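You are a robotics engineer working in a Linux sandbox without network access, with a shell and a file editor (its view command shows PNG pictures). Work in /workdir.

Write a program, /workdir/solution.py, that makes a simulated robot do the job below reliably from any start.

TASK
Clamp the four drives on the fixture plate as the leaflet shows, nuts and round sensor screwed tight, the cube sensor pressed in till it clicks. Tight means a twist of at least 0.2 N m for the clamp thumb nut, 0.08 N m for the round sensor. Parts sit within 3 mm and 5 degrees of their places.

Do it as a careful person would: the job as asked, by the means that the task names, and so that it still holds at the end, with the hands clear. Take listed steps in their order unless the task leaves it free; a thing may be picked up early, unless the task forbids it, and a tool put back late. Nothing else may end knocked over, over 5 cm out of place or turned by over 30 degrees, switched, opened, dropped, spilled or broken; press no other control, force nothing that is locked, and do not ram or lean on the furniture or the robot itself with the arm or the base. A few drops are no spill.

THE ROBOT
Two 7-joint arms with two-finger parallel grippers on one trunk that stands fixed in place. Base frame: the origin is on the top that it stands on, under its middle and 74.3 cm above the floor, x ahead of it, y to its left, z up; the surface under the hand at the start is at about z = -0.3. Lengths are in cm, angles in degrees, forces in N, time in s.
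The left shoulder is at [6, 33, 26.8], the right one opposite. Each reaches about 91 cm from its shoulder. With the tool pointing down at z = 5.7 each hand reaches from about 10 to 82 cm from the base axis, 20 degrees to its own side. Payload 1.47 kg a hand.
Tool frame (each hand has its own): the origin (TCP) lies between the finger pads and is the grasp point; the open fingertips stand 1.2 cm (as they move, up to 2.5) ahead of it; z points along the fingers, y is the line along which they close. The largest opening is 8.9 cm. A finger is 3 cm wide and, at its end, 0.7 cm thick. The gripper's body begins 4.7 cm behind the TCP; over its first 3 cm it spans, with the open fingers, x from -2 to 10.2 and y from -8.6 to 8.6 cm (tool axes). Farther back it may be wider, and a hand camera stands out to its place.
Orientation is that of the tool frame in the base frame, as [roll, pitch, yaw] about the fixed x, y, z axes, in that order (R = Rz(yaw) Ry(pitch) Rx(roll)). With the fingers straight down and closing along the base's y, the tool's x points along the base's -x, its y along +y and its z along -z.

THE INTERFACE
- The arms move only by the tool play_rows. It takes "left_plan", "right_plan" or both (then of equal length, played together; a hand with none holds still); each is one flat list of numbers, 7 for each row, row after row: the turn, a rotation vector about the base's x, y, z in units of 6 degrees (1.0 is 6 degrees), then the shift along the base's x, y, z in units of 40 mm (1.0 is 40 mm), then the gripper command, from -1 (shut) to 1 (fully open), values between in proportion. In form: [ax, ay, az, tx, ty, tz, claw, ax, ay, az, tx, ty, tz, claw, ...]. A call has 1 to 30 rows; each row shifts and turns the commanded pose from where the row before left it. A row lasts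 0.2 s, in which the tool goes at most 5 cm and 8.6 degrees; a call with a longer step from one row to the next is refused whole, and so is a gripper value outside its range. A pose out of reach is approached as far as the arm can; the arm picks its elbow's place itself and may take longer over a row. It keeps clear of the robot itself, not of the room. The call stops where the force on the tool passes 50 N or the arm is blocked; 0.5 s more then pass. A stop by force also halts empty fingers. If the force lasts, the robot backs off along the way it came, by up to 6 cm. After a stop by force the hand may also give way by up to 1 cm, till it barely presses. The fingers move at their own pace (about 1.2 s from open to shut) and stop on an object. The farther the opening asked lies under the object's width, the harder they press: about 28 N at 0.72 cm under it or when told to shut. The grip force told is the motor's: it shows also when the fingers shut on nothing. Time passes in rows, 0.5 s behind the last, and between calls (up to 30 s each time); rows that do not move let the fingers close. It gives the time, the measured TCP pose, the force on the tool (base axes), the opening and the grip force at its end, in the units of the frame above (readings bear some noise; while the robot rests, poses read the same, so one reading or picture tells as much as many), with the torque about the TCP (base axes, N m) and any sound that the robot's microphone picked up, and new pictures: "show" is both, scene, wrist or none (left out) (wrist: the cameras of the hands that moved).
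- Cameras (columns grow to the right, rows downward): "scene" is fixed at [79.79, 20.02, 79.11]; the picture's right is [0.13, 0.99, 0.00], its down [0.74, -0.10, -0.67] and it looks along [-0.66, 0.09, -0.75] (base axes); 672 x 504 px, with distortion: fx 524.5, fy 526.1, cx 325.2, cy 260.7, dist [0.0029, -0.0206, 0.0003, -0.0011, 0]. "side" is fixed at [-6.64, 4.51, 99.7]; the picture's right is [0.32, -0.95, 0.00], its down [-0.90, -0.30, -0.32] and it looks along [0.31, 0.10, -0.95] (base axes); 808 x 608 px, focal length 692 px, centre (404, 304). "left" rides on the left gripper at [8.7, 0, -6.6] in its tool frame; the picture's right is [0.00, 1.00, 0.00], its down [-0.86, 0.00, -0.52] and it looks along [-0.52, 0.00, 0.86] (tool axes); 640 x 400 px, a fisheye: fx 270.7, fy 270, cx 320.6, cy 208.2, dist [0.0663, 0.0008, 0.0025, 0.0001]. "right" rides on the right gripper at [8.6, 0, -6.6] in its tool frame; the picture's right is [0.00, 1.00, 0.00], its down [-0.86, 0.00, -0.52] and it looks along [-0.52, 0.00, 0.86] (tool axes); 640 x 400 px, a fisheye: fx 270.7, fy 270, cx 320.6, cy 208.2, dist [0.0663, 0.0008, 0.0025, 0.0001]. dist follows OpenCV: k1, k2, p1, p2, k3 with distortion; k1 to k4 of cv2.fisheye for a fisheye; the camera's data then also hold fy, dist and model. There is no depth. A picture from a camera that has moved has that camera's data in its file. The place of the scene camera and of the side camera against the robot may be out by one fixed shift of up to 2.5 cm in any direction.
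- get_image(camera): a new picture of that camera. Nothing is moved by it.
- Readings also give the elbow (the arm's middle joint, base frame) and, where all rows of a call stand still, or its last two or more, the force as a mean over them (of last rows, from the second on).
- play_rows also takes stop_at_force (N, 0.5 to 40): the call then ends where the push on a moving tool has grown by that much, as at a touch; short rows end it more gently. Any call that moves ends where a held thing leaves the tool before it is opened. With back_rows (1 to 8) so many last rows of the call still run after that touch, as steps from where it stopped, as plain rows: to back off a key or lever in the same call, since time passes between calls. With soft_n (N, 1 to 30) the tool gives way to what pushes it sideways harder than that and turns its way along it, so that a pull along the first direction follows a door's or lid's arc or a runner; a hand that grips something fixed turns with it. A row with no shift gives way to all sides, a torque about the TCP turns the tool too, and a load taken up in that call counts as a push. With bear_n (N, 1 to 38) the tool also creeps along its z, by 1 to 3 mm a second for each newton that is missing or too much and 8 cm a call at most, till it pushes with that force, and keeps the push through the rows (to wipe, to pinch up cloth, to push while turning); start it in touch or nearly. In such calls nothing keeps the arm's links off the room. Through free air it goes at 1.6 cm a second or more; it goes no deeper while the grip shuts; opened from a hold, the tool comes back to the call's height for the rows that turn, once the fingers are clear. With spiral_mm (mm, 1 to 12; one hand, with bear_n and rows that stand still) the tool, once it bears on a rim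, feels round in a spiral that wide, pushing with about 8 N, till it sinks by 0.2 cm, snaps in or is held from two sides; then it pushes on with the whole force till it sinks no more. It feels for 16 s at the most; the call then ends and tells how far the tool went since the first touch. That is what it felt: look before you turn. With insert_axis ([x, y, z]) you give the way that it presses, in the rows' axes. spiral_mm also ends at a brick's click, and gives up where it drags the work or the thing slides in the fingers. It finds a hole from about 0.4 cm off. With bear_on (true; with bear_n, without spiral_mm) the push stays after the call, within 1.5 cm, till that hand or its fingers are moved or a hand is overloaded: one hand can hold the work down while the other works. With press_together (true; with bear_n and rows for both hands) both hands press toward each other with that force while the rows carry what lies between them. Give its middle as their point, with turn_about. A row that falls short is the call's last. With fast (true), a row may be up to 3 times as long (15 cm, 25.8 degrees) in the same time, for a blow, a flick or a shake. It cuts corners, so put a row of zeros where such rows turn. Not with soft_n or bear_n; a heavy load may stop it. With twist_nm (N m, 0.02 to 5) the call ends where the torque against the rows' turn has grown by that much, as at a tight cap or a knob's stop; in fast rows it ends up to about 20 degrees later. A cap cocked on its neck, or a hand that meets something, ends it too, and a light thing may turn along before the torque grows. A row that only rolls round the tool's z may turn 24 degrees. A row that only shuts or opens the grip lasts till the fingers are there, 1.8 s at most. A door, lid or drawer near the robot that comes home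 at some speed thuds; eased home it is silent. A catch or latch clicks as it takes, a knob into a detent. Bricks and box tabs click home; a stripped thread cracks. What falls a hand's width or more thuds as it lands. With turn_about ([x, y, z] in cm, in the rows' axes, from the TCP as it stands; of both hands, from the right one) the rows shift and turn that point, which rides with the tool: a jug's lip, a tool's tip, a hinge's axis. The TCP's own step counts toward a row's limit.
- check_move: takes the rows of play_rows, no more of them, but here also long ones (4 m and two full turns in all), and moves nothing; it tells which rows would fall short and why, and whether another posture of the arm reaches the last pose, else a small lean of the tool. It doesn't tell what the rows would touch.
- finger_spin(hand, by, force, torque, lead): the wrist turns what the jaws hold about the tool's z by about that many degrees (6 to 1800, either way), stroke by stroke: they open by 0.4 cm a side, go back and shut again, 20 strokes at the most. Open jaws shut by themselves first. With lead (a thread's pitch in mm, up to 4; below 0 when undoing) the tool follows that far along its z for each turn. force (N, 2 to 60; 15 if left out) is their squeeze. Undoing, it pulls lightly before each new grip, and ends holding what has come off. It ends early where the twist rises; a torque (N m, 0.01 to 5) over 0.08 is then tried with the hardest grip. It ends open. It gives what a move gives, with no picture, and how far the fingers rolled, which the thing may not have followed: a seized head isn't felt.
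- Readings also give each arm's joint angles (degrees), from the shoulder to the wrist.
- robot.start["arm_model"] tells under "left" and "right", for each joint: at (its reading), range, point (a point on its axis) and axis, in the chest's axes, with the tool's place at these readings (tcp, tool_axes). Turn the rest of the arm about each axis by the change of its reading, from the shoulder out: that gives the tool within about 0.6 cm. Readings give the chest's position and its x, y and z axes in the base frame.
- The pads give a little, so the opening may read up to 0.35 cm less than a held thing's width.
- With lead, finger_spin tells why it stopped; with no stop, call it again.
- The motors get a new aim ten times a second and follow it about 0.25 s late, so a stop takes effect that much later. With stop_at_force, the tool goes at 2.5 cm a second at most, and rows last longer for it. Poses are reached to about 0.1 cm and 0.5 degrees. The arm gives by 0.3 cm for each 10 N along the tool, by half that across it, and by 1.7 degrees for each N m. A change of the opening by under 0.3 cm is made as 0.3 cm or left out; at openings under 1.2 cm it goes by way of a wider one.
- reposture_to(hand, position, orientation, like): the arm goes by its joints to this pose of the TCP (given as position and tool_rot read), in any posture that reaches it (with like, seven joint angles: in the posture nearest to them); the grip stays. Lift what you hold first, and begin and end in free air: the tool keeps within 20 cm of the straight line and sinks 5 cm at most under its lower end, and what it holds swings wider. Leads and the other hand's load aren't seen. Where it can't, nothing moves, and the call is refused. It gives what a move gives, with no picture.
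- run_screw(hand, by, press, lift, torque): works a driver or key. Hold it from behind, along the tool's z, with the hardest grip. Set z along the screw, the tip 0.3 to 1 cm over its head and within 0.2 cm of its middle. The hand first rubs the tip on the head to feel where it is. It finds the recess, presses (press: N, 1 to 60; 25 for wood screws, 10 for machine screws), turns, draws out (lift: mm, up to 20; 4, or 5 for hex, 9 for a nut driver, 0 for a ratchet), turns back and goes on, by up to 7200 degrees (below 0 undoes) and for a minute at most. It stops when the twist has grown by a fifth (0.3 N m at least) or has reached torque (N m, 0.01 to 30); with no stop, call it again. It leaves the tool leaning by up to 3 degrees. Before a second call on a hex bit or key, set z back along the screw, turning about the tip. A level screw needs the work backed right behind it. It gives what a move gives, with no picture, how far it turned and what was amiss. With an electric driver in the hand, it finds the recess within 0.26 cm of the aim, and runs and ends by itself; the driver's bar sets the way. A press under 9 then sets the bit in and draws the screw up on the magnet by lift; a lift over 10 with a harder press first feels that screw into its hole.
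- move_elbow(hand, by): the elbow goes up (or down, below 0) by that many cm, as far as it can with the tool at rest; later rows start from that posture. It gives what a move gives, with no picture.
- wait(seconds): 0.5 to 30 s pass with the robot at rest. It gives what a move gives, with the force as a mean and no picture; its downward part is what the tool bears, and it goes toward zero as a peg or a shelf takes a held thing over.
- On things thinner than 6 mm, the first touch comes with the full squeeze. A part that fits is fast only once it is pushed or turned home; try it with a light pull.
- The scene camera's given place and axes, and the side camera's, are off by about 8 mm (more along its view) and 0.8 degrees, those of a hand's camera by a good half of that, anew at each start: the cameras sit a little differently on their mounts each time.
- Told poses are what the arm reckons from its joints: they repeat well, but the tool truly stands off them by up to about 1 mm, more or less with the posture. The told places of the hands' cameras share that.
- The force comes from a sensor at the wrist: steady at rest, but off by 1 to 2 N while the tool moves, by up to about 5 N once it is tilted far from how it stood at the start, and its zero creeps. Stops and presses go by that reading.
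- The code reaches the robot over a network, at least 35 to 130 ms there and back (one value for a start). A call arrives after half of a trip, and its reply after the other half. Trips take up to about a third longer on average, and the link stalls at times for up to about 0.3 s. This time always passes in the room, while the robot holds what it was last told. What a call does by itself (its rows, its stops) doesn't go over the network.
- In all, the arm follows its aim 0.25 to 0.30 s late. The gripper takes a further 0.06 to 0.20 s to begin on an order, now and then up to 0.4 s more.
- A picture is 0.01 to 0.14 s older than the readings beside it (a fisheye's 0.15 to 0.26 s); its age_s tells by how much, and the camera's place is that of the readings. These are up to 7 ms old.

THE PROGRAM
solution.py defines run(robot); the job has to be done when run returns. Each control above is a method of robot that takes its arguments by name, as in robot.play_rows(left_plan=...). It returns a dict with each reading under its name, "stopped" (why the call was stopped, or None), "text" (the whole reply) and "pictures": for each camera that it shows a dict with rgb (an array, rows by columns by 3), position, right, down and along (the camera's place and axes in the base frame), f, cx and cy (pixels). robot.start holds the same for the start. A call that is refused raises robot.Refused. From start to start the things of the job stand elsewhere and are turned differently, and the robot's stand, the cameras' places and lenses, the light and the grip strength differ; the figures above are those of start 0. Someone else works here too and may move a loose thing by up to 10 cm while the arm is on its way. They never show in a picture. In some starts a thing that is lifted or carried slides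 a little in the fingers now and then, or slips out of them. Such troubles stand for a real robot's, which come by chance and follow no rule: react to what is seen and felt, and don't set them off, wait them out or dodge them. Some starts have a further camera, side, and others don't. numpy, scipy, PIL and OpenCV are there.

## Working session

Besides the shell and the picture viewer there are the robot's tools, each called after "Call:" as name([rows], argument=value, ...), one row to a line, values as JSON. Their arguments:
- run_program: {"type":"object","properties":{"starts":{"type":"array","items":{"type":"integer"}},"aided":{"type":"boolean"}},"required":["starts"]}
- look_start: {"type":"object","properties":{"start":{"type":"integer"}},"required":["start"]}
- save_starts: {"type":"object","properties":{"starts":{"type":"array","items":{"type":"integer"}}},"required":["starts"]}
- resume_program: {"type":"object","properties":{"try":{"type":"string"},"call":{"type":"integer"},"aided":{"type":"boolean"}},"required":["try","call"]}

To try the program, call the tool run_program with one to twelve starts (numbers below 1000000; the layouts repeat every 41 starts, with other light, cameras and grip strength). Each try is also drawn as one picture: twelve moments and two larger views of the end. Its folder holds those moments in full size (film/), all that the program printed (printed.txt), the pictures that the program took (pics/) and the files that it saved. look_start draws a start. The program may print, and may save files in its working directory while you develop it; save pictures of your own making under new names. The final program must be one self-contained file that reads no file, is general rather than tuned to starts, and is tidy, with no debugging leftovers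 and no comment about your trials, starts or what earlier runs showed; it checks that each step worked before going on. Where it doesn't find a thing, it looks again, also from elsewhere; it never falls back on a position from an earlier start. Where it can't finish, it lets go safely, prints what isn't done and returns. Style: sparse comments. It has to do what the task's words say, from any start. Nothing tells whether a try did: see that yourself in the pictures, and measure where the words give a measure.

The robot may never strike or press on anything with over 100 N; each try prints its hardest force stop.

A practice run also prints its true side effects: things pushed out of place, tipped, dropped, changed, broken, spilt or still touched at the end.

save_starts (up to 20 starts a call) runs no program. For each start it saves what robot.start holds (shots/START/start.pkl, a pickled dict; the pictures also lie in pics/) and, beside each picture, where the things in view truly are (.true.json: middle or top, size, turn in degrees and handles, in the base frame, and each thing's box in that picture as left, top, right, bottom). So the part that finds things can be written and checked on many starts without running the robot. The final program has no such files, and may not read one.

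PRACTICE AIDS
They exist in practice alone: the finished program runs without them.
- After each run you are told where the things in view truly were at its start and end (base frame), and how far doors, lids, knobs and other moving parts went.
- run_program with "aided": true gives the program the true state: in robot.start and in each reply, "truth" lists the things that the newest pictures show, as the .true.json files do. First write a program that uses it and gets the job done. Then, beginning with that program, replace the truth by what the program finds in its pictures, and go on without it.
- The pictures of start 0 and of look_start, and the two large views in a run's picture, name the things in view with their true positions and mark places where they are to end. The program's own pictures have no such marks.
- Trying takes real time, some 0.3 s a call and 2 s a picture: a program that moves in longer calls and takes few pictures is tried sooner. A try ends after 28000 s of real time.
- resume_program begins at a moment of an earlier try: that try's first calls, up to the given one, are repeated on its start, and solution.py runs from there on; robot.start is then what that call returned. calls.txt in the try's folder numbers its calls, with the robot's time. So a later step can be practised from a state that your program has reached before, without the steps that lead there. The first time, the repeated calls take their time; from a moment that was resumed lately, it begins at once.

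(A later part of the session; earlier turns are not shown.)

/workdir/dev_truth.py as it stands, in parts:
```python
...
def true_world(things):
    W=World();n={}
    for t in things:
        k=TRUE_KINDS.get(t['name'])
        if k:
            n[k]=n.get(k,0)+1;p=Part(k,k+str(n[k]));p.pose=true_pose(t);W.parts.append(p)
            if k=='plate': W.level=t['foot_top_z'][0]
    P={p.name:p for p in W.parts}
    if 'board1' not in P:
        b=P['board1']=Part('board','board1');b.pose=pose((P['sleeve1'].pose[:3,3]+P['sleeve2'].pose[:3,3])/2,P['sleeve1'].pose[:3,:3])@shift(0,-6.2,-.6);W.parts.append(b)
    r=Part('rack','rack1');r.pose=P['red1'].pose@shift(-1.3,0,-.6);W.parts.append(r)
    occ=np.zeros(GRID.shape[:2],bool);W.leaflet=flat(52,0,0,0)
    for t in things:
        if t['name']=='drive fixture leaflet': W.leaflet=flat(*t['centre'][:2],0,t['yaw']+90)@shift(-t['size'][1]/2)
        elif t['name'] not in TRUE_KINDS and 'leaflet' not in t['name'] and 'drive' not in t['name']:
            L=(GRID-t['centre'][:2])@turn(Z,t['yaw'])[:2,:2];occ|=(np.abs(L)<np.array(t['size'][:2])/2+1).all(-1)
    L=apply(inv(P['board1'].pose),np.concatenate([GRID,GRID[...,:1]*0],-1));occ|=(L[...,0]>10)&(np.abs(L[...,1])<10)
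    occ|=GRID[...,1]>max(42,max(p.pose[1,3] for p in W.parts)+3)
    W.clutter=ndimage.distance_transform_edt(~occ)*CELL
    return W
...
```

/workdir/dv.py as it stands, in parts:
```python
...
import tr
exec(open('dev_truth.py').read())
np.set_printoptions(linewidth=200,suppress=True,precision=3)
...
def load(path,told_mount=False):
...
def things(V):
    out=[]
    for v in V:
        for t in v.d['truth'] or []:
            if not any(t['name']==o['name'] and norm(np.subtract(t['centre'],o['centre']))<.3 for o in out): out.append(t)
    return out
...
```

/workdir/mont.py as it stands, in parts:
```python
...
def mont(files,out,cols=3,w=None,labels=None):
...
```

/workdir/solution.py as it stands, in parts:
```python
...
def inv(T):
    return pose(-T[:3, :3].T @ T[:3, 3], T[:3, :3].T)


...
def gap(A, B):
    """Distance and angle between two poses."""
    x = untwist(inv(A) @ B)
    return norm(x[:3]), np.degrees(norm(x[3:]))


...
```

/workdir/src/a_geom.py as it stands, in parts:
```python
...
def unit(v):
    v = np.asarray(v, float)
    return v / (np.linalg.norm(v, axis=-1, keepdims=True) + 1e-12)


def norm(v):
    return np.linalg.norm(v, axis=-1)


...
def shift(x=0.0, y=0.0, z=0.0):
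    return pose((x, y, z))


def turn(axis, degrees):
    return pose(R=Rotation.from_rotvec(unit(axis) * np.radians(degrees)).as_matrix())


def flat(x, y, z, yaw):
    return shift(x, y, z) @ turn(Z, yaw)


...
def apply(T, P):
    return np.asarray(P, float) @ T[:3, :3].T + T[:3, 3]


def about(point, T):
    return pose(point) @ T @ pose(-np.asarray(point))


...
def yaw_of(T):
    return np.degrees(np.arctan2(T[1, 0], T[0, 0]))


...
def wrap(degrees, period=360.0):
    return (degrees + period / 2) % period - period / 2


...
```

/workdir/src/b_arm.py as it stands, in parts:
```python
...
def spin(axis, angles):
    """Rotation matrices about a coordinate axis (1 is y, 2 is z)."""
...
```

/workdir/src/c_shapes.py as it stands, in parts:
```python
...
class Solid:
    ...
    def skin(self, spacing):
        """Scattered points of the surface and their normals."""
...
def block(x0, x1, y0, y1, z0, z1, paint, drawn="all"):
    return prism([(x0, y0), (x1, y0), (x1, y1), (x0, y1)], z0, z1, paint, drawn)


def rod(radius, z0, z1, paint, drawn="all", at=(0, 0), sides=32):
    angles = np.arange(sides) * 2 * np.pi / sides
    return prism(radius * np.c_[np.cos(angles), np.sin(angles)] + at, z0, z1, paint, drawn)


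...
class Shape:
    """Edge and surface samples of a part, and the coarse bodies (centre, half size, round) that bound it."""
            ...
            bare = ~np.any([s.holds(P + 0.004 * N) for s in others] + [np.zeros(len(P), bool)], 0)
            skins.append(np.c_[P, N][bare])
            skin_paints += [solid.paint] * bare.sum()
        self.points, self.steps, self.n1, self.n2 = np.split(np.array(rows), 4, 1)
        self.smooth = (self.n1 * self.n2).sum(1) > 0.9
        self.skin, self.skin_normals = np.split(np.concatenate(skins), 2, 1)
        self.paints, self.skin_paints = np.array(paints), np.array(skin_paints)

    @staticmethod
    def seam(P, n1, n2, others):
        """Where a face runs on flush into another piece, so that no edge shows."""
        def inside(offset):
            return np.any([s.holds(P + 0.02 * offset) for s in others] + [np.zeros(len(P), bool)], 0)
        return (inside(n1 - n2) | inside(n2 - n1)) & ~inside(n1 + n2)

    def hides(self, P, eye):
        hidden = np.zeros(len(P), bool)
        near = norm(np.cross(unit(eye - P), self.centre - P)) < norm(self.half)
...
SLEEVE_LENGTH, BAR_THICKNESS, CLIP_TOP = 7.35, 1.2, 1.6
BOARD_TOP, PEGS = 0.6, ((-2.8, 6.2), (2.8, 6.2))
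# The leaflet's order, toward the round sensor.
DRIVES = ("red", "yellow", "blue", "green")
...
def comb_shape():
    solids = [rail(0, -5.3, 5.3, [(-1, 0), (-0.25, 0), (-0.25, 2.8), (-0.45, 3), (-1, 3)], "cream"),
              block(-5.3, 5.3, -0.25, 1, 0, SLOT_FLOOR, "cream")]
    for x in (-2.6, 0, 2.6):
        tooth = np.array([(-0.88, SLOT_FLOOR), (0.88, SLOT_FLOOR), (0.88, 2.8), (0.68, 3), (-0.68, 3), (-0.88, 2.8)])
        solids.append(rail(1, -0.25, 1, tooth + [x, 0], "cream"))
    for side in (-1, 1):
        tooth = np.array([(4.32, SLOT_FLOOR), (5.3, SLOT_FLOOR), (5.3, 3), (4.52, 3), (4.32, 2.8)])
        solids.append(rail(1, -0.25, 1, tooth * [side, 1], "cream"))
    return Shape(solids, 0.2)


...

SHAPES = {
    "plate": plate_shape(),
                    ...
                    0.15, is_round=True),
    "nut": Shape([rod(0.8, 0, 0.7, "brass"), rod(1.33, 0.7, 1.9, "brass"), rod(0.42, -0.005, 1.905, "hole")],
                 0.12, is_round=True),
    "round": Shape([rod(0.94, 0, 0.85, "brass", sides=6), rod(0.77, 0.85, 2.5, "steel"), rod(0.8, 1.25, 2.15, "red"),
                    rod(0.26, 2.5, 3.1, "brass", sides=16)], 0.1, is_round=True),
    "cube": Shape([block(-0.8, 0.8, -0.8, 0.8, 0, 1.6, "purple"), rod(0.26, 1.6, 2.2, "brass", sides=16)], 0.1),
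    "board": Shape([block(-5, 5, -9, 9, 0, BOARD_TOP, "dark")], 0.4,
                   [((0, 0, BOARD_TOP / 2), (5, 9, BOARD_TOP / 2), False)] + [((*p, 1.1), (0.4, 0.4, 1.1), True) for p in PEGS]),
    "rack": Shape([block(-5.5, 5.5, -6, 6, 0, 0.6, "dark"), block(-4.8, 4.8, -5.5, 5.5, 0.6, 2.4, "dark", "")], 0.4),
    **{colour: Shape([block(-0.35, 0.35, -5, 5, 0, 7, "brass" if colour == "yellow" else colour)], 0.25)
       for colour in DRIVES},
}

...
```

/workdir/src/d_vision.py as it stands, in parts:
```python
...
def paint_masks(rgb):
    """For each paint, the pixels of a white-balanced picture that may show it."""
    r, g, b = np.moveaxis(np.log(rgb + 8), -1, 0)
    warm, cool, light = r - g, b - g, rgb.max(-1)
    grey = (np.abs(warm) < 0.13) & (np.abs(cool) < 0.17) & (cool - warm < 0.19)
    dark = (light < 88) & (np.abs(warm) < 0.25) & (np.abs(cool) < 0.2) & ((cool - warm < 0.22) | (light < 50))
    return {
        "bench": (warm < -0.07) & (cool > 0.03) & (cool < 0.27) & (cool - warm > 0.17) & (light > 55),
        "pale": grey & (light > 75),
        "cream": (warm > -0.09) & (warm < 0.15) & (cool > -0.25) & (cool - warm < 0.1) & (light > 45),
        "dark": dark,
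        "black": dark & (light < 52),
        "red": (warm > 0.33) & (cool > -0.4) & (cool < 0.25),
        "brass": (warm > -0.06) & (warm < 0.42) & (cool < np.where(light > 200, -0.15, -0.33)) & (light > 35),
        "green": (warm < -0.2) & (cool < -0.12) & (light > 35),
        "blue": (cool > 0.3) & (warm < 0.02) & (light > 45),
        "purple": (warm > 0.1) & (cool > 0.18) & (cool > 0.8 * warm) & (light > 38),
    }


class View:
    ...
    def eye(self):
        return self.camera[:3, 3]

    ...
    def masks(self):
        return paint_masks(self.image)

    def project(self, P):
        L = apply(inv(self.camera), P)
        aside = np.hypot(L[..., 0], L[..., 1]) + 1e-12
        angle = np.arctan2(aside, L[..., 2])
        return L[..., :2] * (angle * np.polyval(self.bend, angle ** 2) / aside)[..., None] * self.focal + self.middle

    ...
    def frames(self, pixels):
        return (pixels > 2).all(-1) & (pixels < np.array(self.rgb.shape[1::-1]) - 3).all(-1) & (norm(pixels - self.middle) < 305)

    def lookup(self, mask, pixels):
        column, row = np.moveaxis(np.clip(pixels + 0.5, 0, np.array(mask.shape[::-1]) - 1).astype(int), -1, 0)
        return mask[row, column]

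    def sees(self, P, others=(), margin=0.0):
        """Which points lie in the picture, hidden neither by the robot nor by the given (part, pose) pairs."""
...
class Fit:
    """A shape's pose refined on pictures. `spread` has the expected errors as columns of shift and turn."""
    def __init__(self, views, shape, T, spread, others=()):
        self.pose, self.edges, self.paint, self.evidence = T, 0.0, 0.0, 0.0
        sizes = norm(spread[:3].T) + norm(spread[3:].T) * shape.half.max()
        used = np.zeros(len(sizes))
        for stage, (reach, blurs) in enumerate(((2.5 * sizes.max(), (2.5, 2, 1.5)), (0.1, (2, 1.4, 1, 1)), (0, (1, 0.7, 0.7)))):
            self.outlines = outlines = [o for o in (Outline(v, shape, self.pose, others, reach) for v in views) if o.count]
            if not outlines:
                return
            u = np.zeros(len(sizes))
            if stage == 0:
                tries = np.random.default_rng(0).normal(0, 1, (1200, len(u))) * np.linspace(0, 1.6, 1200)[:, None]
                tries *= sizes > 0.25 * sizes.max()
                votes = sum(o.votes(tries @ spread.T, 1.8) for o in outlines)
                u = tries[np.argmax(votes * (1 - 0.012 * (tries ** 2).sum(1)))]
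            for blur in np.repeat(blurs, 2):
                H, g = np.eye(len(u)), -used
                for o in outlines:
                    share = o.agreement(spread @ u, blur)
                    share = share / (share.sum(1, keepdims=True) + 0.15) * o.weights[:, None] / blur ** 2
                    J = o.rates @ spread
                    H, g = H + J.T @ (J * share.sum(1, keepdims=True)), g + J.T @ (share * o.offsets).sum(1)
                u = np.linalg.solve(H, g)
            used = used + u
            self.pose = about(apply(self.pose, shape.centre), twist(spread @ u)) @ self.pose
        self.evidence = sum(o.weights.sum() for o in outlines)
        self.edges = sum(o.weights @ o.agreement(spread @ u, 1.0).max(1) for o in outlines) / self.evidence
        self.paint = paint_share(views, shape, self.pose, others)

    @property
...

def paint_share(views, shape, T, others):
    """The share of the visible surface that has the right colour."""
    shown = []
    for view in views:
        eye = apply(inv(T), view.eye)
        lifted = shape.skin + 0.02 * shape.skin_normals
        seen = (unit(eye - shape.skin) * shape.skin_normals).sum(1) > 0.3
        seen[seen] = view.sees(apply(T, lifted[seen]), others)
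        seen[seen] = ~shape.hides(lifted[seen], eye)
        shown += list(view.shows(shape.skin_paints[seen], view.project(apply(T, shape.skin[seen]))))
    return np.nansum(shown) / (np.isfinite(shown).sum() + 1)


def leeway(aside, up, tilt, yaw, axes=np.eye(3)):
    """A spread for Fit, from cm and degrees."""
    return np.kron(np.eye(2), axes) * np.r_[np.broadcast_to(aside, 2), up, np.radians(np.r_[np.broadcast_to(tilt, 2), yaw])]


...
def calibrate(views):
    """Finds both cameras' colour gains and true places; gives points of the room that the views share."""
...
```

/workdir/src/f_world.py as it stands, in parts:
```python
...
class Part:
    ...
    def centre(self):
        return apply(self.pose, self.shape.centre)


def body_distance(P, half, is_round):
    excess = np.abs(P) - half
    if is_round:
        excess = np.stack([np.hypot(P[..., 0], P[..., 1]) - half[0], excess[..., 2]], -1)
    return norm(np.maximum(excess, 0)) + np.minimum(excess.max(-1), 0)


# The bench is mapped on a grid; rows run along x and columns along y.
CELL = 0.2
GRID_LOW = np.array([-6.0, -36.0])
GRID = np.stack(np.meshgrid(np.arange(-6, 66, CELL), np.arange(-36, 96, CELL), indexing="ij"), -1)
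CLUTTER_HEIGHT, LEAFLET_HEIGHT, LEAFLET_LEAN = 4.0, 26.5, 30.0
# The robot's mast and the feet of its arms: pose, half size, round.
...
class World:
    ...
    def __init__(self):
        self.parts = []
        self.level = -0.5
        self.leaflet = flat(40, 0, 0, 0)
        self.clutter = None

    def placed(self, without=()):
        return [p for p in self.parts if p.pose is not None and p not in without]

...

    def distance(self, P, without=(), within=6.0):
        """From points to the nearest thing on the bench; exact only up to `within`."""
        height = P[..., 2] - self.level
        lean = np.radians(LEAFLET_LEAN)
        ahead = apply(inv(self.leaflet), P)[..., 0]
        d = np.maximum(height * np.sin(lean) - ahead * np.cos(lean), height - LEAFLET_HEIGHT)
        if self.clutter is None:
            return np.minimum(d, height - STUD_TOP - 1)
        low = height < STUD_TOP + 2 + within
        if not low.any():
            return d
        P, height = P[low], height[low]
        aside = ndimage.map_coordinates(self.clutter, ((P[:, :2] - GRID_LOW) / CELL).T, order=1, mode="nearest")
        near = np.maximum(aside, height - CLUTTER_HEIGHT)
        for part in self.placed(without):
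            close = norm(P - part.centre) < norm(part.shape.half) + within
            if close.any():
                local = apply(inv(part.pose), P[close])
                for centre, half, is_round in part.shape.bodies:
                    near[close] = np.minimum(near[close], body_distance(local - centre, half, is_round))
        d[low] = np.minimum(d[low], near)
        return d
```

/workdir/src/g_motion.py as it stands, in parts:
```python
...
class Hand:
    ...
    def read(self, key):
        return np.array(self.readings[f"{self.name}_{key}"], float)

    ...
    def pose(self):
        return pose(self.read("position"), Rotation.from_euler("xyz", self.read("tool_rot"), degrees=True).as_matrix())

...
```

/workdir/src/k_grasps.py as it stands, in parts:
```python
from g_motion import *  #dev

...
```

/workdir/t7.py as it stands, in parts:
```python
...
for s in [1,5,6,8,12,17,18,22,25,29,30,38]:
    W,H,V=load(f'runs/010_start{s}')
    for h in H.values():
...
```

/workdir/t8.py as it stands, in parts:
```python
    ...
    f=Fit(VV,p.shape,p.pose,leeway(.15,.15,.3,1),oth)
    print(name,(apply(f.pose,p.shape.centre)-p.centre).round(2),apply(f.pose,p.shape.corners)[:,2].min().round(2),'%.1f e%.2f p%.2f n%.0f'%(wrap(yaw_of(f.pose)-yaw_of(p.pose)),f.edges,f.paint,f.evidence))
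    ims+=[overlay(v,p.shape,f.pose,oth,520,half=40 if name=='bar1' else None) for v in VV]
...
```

View /workdir/v/a.png

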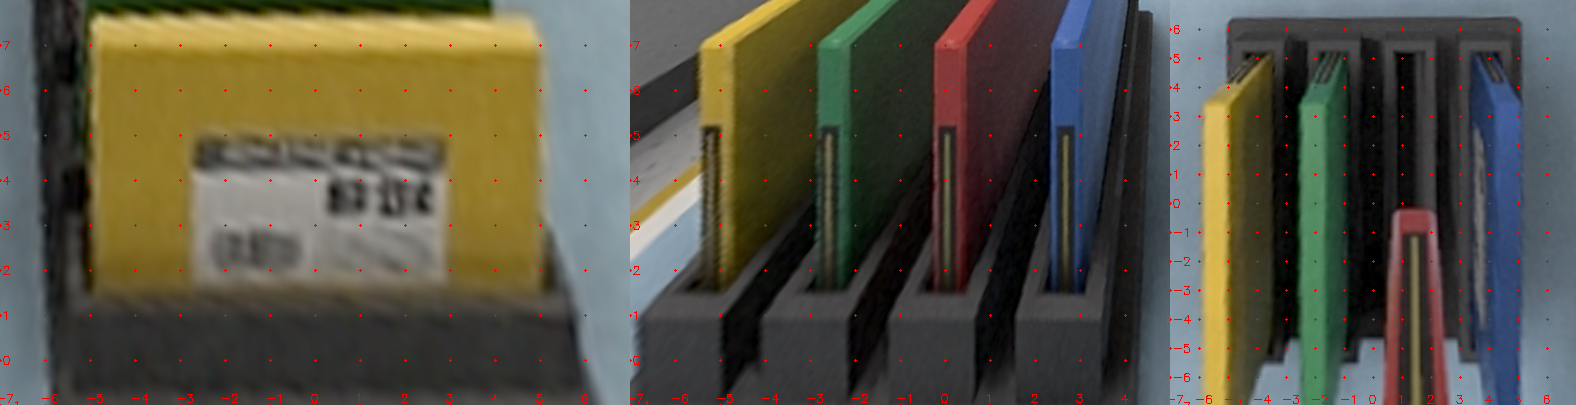

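```bash
cd /workdir && python3 - <<'EOF'
s=open('src/c_shapes.py').read()
s=s.replace('''    **{colour: Shape([block(-0.35, 0.35, -5, 5, 0, 7, "brass" if colour == "yellow" else colour)], 0.25)
       for colour in DRIVES},
''','''    **{colour: drive_shape("brass" if colour == "yellow" else colour) for colour in DRIVES},
''')
s=s.replace('''SHAPES = {''','''def drive_shape(paint):
    return Shape([block(-0.34, 0.34, -5, 5, 0, 7, paint), block(-0.348, -0.34, -2.8, 2.8, 1.7, 5, "label", ""),
                  block(-0.22, 0.22, 5, 5.008, 0.8, 5.2, "hole", "")], 0.25)


SHAPES = {''')
s=s.replace("(-0.25, 2.8), (-0.45, 3)","(-0.25, 2.75), (-0.5, 3)").replace("(0.88, 2.8), (0.68, 3), (-0.68, 3), (-0.88, 2.8)","(0.88, 2.75), (0.64, 3), (-0.64, 3), (-0.88, 2.75)").replace("(4.52, 3), (4.32, 2.8)","(4.56, 3), (4.32, 2.75)")
s=s.replace('block(-0.8, 0.8, -0.8, 0.8, 0, 1.6, "purple")','block(-0.785, 0.785, -0.785, 0.785, 0, 1.585, "purple")')
s=s.replace('rod(0.94, 0, 0.85, "brass", sides=6), rod(0.77, 0.85, 2.5, "steel"), rod(0.8, 1.25, 2.15, "red")','rod(0.94, 0, 0.8, "brass", sides=6), rod(0.79, 0.8, 2.5, "steel"), rod(0.815, 1.25, 2.15, "red")')
s=s.replace('rod(0.42, -0.005, 1.905, "hole")','rod(0.44, -0.005, 1.905, "hole")')
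s=s.replace('''    "rack": Shape([block(-5.5, 5.5, -6, 6, 0, 0.6, "dark"), block(-4.8, 4.8, -5.5, 5.5, 0.6, 2.4, "dark", "")], 0.4),''','''    "rack": Shape([block(-5.5, 5.5, -6, 6, 0, RACK_FLOOR, "dark"), block(-4.75, 4.75, -5.5, 5.5, RACK_FLOOR, 2.4, "dark", "")],
                  0.4, [((0, 0, 0.3), (5.5, 6, 0.3), False), ((0, 0, 1.2), (4.75, 5.5, 1.2), False)]),''')
s=s.replace("BOARD_TOP, PEGS = 0.6,","RACK_FLOOR, BOARD_TOP, PEGS = 0.6, 0.6,")
open('src/c_shapes.py','w').write(s)

s=open('src/d_vision.py').read()
s=s.replace('''        "dark": dark,
''','''        "label": (np.abs(warm) < 0.2) & (np.abs(cool) < 0.25),
        "dark": dark,
''')
s=s.replace('''        self.pose, self.edges, self.paint, self.evidence = T, 0.0, 0.0, 0.0
''','''        self.pose, self.edges, self.paint, self.evidence, self.total = T, 0.0, 0.0, 0.0, 0.0
''')
s=s.replace('''        self.paint = paint_share(views, shape, self.pose, others)
''','''        shown = painted(views, shape, self.pose, others)
        self.paint = shown.sum() / (len(shown) + 1)
        self.total = (self.edges - 0.3) * self.evidence + 0.3 * (shown - 0.3).sum()
''')
s=s.replace('''def paint_share(views, shape, T, others):
    """The share of the visible surface that has the right colour."""''','''def painted(views, shape, T, others):
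    """For each visible point of the surface, whether it has the right colour."""''')
s=s.replace("    return np.nansum(shown) / (np.isfinite(shown).sum() + 1)","    return np.array(shown)[np.isfinite(shown)]")
open('src/d_vision.py','w').write(s)

s=open('src/f_world.py').read()
s=s.replace("        self.leaflet = flat(40, 0, 0, 0)\n        self.clutter = None\n","        self.leaflets = [(flat(40, 0, 0, 0), np.inf)]\n        self.clutter = self.bare = None\n")
s=s.replace('''        ahead = apply(inv(self.leaflet), P)[..., 0]
        d = np.maximum(height * np.sin(lean) - ahead * np.cos(lean), height - LEAFLET_HEIGHT)
''','''        d = np.full(height.shape, np.inf)
        for foot, half_width in self.leaflets:
            L = apply(inv(foot), P)
            d = np.minimum(d, np.maximum(height * np.sin(lean) - L[..., 0] * np.cos(lean), np.abs(L[..., 1]) - half_width))
        d = np.maximum(d, height - LEAFLET_HEIGHT)
''')
s=s.replace('''    @staticmethod
    def robot_distance''','''    def around(self, part):
        return [(p, p.pose) for p in self.placed([part])]

    @staticmethod
    def robot_distance''')
s=s.replace("CELL = 0.2","CELL = 0.4")
open('src/f_world.py','w').write(s)
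s=open('dev_truth.py').read()
s=s.replace("W.leaflet=flat(52,0,0,0)","W.leaflets=[(flat(52,0,0,0),99)]").replace("W.leaflet=flat(*t['centre'][:2],0,t['yaw']+90)@shift(-t['size'][1]/2)","W.leaflets=[(flat(*t['centre'][:2],0,t['yaw']+90)@shift(-t['size'][1]/2),99)]")
open('dev_truth.py','w').write(s)
EOF
sed -i 's/from g_motion import/from h_finding import/' src/k_grasps.py
cat > src/h_finding.py <<'EOF'
from g_motion import *  #dev


# ---------------------------------------------------------------- finding things

LAYER = 0.6
# Each kind's telling paint, the least score of a true fit, and the sides that can face up, the usual one first.
LOOKS = {
    "plate": ("pale", 0.35, [Z]),
    "board": ("dark", 0.45, [Z]),
    "rack": ("dark", 0.35, [Z]),
    "comb": ("cream", 0.35, [Z, Y, -Y, -Z, X, -X]),
    "bar": ("pale", 0.42, [Z, -Z, Y, X]),
    "sleeve": ("black", 0.3, [Z, X]),
    "nut": ("brass", 0.35, [Z, -Z, X]),
    "round": ("red", 0.25, [unit((0, 1, -0.05)), Z]),
    "cube": ("purple", 0.3, [X, Z]),
    **{colour: ("brass" if colour == "yellow" else colour, 0.35, [Z, X, -X, Y, -Y]) for colour in DRIVES},
}
# Turns after which a part looks nearly the same.
DOUBLES = {
    "plate": [turn(Z, 180)],
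    "comb": [turn(Z, 180)],
    "nut": [turn(X, 180)],
    "round": [turn(Y, 180)],
    "cube": [turn(X, 90), turn(X, 180), turn(X, 270), turn(Y, 90), turn(Y, 270)],
    **dict.fromkeys(DRIVES, [turn(Z, 180)]),
}


def resting(shape, up):
    """The shape's pose with this side up, over the origin and touching z = 0."""
    T = pose(R=Rotation.align_vectors([Z], [up])[0].as_matrix()) @ pose(-shape.centre)
    return shift(z=-apply(T, shape.corners)[:, 2].min()) @ T


def on_grid(level):
    return np.dstack([GRID, np.full(GRID.shape[:2], level)])


class Census:
    """For points over the bench, the share of some views in which they show each paint."""

    def __init__(self, views, world):
        self.views, self.world, self.level = views, world, world.level
        self.sights, self.shares = {}, {}

    def sight(self, layer):
        if layer not in self.sights:
            P, self.sights[layer] = on_grid(self.level + layer * LAYER), []
            for view in self.views:
                pixels = view.project(P)
                weight = view.lookup(view.open_area, pixels) * view.frames(pixels) * np.minimum(40 / norm(P - view.eye), 1.3) ** 3
                self.sights[layer].append((np.float32(pixels), np.float32(weight)))
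        return self.sights[layer]

    def share(self, paint, layer):
        if (paint, layer) not in self.shares:
            sights = self.sight(layer)
            shown = sum(view.lookup(view.masks[paint], pixels) * weight for view, (pixels, weight) in zip(self.views, sights))
            self.shares[paint, layer] = shown / (sum(weight for _, weight in sights) + 0.3)
        return self.shares[paint, layer]

    def guesses(self, part, up, base, area, count):
        """The poses, with this side up at this height, at which the colours suit a part best."""
        shape, paint, rng = part.shape, LOOKS[part.kind][0], np.random.default_rng(0)
        T = shift(z=base) @ resting(shape, up)
        P, N = apply(T, shape.skin), shape.skin_normals @ T[:3, :3].T
        top = P[shape.skin_paints == paint, 2].max()
        upper = (N[:, 2] > 0.5) | ((N[:, 2] > -0.1) & (P[:, 2] > base + 2.5))
        inside = rng.permutation(np.flatnonzero(upper & np.isin(shape.skin_paints, list(self.views[0].masks))))[:70]
        ring = (P + 0.8 * N)[(np.abs(N[:, 2]) < 0.5) & (P[:, 2] <= top)]
        ring = ring[body_distance(apply(inv(T), ring) - shape.centre, shape.half, shape.is_round) > 0.5]
        ring = rng.permutation(ring)[:50] * [1, 1, 0] + top * Z
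        probes = [(P[i], shape.skin_paints[i], 1 / len(inside)) for i in inside] + [(p, paint, -0.8 / len(ring)) for p in ring]

        likely = ndimage.maximum_filter(self.share(paint, round(top / LAYER)), 2 * int(shape.half.max()) + 3)
        cells = np.argwhere(area & (likely > min(0.35, 0.6 * likely[area].max(initial=0))))
        yaws = np.arange(0, 360, 7.5 if np.ptp(P[:, :2]) > 5 else 22.5)
        scores = np.zeros((len(cells), len(yaws)), np.float32)
        for point, probe_paint, weight in probes:
            padded = np.pad(self.share(probe_paint, round(point[2] / LAYER)), 40)
            steps = np.round((spin(2, np.radians(yaws)) @ point)[:, :2] / CELL).astype(int)
            stride = [padded.shape[1], 1]
            scores += weight * padded.ravel()[((cells + 40) @ stride)[:, None] + steps @ stride]
        found = []
        while len(found) < count and scores.max(initial=0) > 0.08:
            i, k = np.unravel_index(scores.argmax(), scores.shape)
            found.append((scores[i, k], flat(*GRID[tuple(cells[i])], self.world.level, yaws[k]) @ T))
            alike = (np.abs(wrap(yaws - yaws[k], 180)) < 35) | (shape.is_round and abs(up[2]) > 0.5)
            scores[np.ix_(norm(cells - cells[i]) * CELL < max(1.5, 0.5 * shape.half.max()), alike)] = 0
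        return found

    def best_views(self, part, T, count=4):
        P, others = apply(T, part.shape.skin[::len(part.shape.skin) // 40]), self.world.around(part)
        worth = [view.sees(P, others).mean() / norm(view.eye - P.mean(0)) ** 2 for view in self.views]
        return [self.views[i] for i in np.argsort(worth)[::-1][:count]]

    def find(self, part, ups=None, bases=(0.0,), near=None, within=16.0):
        """Looks for a part where no other one stands; sets its pose and tells whether it was found."""
        world, (_, least, sides) = self.world, LOOKS[part.kind]
        P, others = on_grid(world.level + 1), world.around(part)
        area = (world.leaflet_distance(P) > 0) & (world.robot_distance(P) > 0)
        if near is not None:
            area &= norm(GRID - near[:2]) < within
        for twin, _ in others:
            if twin.kind == part.kind:
                area &= norm(GRID - twin.centre[:2]) > 1.5
        guesses = sorted((g for up in ups or sides[:1] for base in bases for g in self.guesses(part, up, base, area, 4)),
                         key=lambda guess: -guess[0])
        spread = leeway(0.3, 0.3, 8 / part.shape.half.max(), min(10, 20 / part.shape.half.max()))
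        fits = [Fit(self.best_views(part, T), part.shape, T, spread, others)
                for score, T in guesses[:12] if score > 0.5 * guesses[0][0]]
        fits = [f for f in fits if f.evidence > 15]
        if not fits:
            return False
        best = max(fits, key=lambda f: f.score)
        best = settle_double(self.best_views(part, best.pose, 7), part, best.pose, others)
        self.note = [round(float(g[0]), 2) for g in guesses[:3]], [round(float(f.score), 2) for f in fits], best  #dev
        if best.score < least:
            return False
        part.pose = best.pose
        return True


def settle_double(views, part, T, others):
    """The best fit among the poses in which a part looks nearly the same."""
    spread = leeway(0.12, 0.12, 4 / part.shape.half.max(), 4 / part.shape.half.max())
    pivot = 0.79 * Z if part.kind == "cube" else 1.3 * Z if part.kind == "nut" else part.shape.centre
    fits = [Fit(views, part.shape, T @ about(pivot, double), spread, others) for double in [np.eye(4)] + DOUBLES.get(part.kind, [])]
    settle_double.note = sorted(round(f.total) for f in fits)[::-1][:2]  #dev
    return max(fits, key=lambda f: f.total)


def find_leaflets(cloud, level):
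    """The foot and half width of each leaflet, from points of the room that lie on its slope."""
    height = cloud[:, 2] - level
    feet = (cloud[:, :2] - np.outer(height * np.tan(np.radians(LEAFLET_LEAN)), [1, 0]))[(height > 1) & (height < LEAFLET_HEIGHT)]
    feet = feet[(feet[:, 0] > 36) & (feet[:, 0] < 66) & (np.abs(feet[:, 1] - 20) < 80)]
    leaflets = []
    while True:
        best = np.zeros(len(feet), bool)
        for slope in np.tan(np.radians(np.arange(-12, 13))):
            x = feet[:, 0] - slope * feet[:, 1]
            counts = np.histogram2d(x, feet[:, 1], [np.arange(10, 90, 0.25), np.arange(-60, 101)])[0]
            counts = ndimage.uniform_filter(counts, (3, 41), mode="constant")
            i, j = np.unravel_index(counts.argmax(), counts.shape)
            best = max(best, (np.abs(x - 10.125 - 0.25 * i) < 0.5) & (np.abs(feet[:, 1] + 59.5 - j) < 21), key=np.sum)
        if best.sum() < 15:
            return leaflets
        low, high = np.percentile(feet[best, 1], [1, 99])
        slope, x = np.polyfit(feet[best, 1] - (low + high) / 2, feet[best, 0], 1)
        foot = flat(x, (low + high) / 2, 0, -np.degrees(np.arctan(slope)))
        leaflets.append((foot, max(LEAFLET_WIDTH - (high - low) / 2, LEAFLET_WIDTH / 2) + 1.5))
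        feet = feet[np.abs(feet[:, 1] - foot[1, 3]) > LEAFLET_WIDTH / 2]


def map_bench(census):
    """Notes where the bench is bare and where unknown things stand on it."""
    world = census.world
    P = on_grid(world.level + 0.3)
    shown = ndimage.binary_opening(census.share("bench", 0) > 0.22, iterations=2)
    known = np.zeros_like(shown)
    for part in world.placed():
        known |= part.distance(P) < 1.2
    patches, _ = ndimage.label((shown | known) & (world.leaflet_distance(P) > 0))
    outline = cv2.convexHull(np.int32(np.argwhere(patches == np.bincount(patches[patches > 0]).argmax())[:, ::-1]))
    bench = cv2.fillConvexPoly(np.zeros(shown.shape, np.uint8), outline, 1) > 0
    strange = bench & ~shown & ~known & (world.leaflet_distance(P) > 1) & (world.robot_distance(P) > 1)
    strange = ndimage.binary_opening(strange, np.ones((4, 4)))
    world.clutter = ndimage.distance_transform_edt(~strange) * CELL - CELL / 2
    world.bare = ndimage.distance_transform_edt(bench & ~strange) * CELL
EOF
python3 - <<'EOF'
s=open('src/f_world.py').read()
a=s.index("    def distance(self, P, without");b=s.index("        if self.clutter is None")
s=s[:a]+'''    def leaflet_distance(self, P):
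        height, lean, d = P[..., 2] - self.level, np.radians(LEAFLET_LEAN), np.inf
        for foot, half_width in self.leaflets:
            L = apply(inv(foot), P)
            d = np.minimum(d, np.maximum(height * np.sin(lean) - L[..., 0] * np.cos(lean), np.abs(L[..., 1]) - half_width))
        return np.maximum(d, height - LEAFLET_HEIGHT)

    def distance(self, P, without=(), within=6.0):
        """From points to the nearest thing on the bench; exact only up to `within`."""
        height, d = P[..., 2] - self.level, self.leaflet_distance(P)
'''+s[b:]
s=s.replace('''                local = apply(inv(part.pose), P[close])
                for centre, half, is_round in part.shape.bodies:
                    near[close] = np.minimum(near[close], body_distance(local - centre, half, is_round))
''','''                near[close] = np.minimum(near[close], part.distance(P[close]))
''')
s=s.replace('''        return apply(self.pose, self.shape.centre)
''','''        return apply(self.pose, self.shape.centre)

    def distance(self, P):
        local = apply(inv(self.pose), P)
        return np.min([body_distance(local - centre, half, is_round) for centre, half, is_round in self.shape.bodies], 0)
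''')
s=s.replace("CLUTTER_HEIGHT, LEAFLET_HEIGHT, LEAFLET_LEAN = 4.0, 26.5, 30.0","CLUTTER_HEIGHT, LEAFLET_WIDTH, LEAFLET_HEIGHT, LEAFLET_LEAN = 4.0, 42.0, 26.5, 30.0")
open('src/f_world.py','w').write(s)
EOF
cat > t10.py <<'EOF'
from dv import *
ims=[]
for s in map(int,sys.argv[2:]):
    W,H,V=load(f'runs/010_start{s}');t0=time.time();cloud=calibrate(V)
    TT=things(V);TW=true_world(TT)
    W.leaflets=find_leaflets(cloud,W.level);C=Census(V,W);out=[]
    for k in 'plate yellow blue red green board bar comb comb sleeve sleeve nut nut round cube'.split():
        p=Part(k,k);W.parts.append(p);t=time.time();ok=C.find(p,bases=(.6,) if k in DRIVES+('sleeve',) else (0,));f=C.note[2];p.pose=f.pose
        if k=='plate': W.level=p.pose[2,3]
        q=min([q for q in TW.parts if q.kind==k],key=lambda q:norm(q.centre-p.centre))
        ang=np.degrees(np.arccos(min(1,p.pose[:3,2]@q.pose[:3,2]))) if p.shape.is_round or k=='cube' else gap(p.pose,q.pose)[1]
        ang=abs(wrap(ang,{'bar':180,'board':180,'cube':90}.get(k,360)));d=norm(q.centre-p.centre)
        bad=not ok or d>.25 or ang>8
        if sys.argv[1]=='v' or bad: print('  ','BAD' if bad else '',s,k,ok,(p.centre-q.centre).round(2),'%.1f'%ang,C.note[:2],'e%.2f p%.2f'%(f.edges,f.paint),settle_double.note,'%.1fs'%(time.time()-t))
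        out.append('%s %.2f'%(k[:3],f.score)+('/%d'%-np.diff(settle_double.note)[0] if k in DOUBLES else ''))
    W.leaflets=find_leaflets(cloud,W.level);map_bench(Census(V,W))
    print(s,'lev %.2f'%(W.level-TW.level),' '.join(out),'leaf',[(*apply(inv(TW.leaflets[0][0]),T[:3,3])[:2].round(1).tolist(),round(yaw_of(T)-yaw_of(TW.leaflets[0][0])),round(w)) for T,w in W.leaflets],'%.0fs'%(time.time()-t0),flush=True)
    ims.append(np.uint8(np.dstack([C.share('bench',0)*255,(W.bare>0)*90+(W.leaflet_distance(on_grid(W.level))<0)*120,(W.clutter<0)*255])))
mont(ims,f'v/map{sys.argv[2]}.png',4)
EOF
OMP_NUM_THREADS=1 python3 t10.py v 29
```

```text
    29 plate True [-0.    0.06 -0.03] 0.2 ([0.95, 0.63, 0.62], [0.72, 0.11, 0.21, 0.24]) e0.67 p0.99 [2352, 2325] 2.1s
   BAD 29 yellow False [-0.03  0.11  0.07] 0.7 ([0.44, 0.38, 0.37], [0.4, 0.09, 0.01, 0.01]) e0.63 p0.43 [211, 177] 1.2s
    29 blue True [ 0.07 -0.11  0.03] 2.5 ([0.52, 0.43, 0.4], [0.48, 0.06, 0.06, 0.03]) e0.60 p0.67 [407, 258] 0.5s
    29 red True [-0.02 -0.05  0.05] 1.1 ([0.4, 0.35, 0.34], [0.45, 0.01, 0.08, 0.03]) e0.76 p0.68 [316, 297] 0.4s
    29 green True [ 0.01 -0.14  0.07] 2.3 ([0.39, 0.37, 0.33], [0.08, 0.58, 0.07, 0.09]) e0.82 p0.66 [251, 244] 0.5s
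    29 board True [ 0.02  0.04 -0.08] 0.4 ([0.92, 0.61, 0.61], [0.89, 0.07, 0.13, 0.36]) e0.90 p0.98 [1077] 0.6s
    29 bar True [ 0.01  0.05 -0.03] 0.3 ([0.88, 0.6, 0.6], [0.86, 0.23, 0.24, 0.22]) e0.88 p0.96 [1034] 0.9s
   BAD 29 comb False [-6.22  5.68  0.65] 9.6 ([0.64, 0.63, 0.6], [0.24, 0.23, 0.18, 0.23]) e0.28 p0.88 [355, 322] 1.2s
   BAD 29 comb False [-6.08 11.42  0.37] 169.9 ([0.63, 0.61, 0.6], [0.22, 0.14, 0.2, 0.17]) e0.25 p0.93 [267, 245] 1.1s
    29 sleeve True [0.01 0.03 0.  ] 0.3 ([0.53, 0.51, 0.47], [0.64, 0.62, 0.11, 0.06]) e0.68 p0.83 [276] 0.4s
    29 sleeve True [ 0.04  0.   -0.02] 0.3 ([0.51, 0.47, 0.43], [0.62, 0.11, 0.06, 0.19]) e0.66 p0.90 [258] 0.4s
   BAD 29 nut True [-0.01  0.02  0.76] 179.6 ([0.89, 0.89, 0.35], [0.72, 0.67]) e0.66 p0.80 [304, 299] 0.4s
   BAD 29 nut True [-0.01 -0.04  0.77] 179.4 ([0.89, 0.39, 0.35], [0.67]) e0.61 p0.79 [259, 259] 0.3s
    29 round True [0.03 0.03 0.  ] 2.2 ([0.63, 0.51, 0.44], [0.55, 0.5, 0.1, 0.11]) e0.71 p0.78 [246, 102] 0.6s
   BAD 29 cube True [-0.49 -0.02  0.1 ] 0.9 ([0.79, 0.78, 0.76], [0.46, 0.44, 0.5]) e0.66 p0.74 [213, 210] 0.6s
29 lev -0.06 pla 0.66/27 yel 0.27/34 blu 0.40/149 red 0.52/19 gre 0.54/7 boa 0.88 bar 0.85 com 0.25/33 com 0.23/22 sle 0.56 sle 0.60 nut 0.53/5 nut 0.49/0 rou 0.56/144 cub 0.49/3 leaf [(-0.4, -2.2, 0, 26), (-0.5, -49.4, 0, 26), (-6.3, 21.6, -7, 41)] 13s
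```

```bash
cd /workdir && ls && wc -l src/*.py && cat build.py
```

```text
ba0.py
base0.py
build.py
cams1.pkl
dev_log.py
dev_truth.py
dv.py
m2.py
m3.py
meas.py
mont.py
mounts.pkl
pics
plot_lay.py
runs
shots
solution.py
src
start0
t1.py
t10.py
t2.py
t3.py
t4.py
t5.py
t6.py
t7.py
t8.py
t9.py
tr.py
v
x1.py
x2.py
x3.py
   89 src/a_geom.py
  107 src/b_arm.py
  236 src/c_shapes.py
  315 src/d_vision.py
   83 src/f_world.py
  172 src/g_motion.py
  172 src/h_finding.py
  121 src/k_grasps.py
 1295 total
import sys,glob
files=sys.argv[1:] or sorted(glob.glob('src/[a-z]_*.py'))
out=''
for f in files:
    t=''.join(l for l in open(f) if '#dev' not in l)
    out+=t.strip('\n')+'\n\n\n'
open('solution.py','w').write(out.rstrip('\n')+'\n')
```

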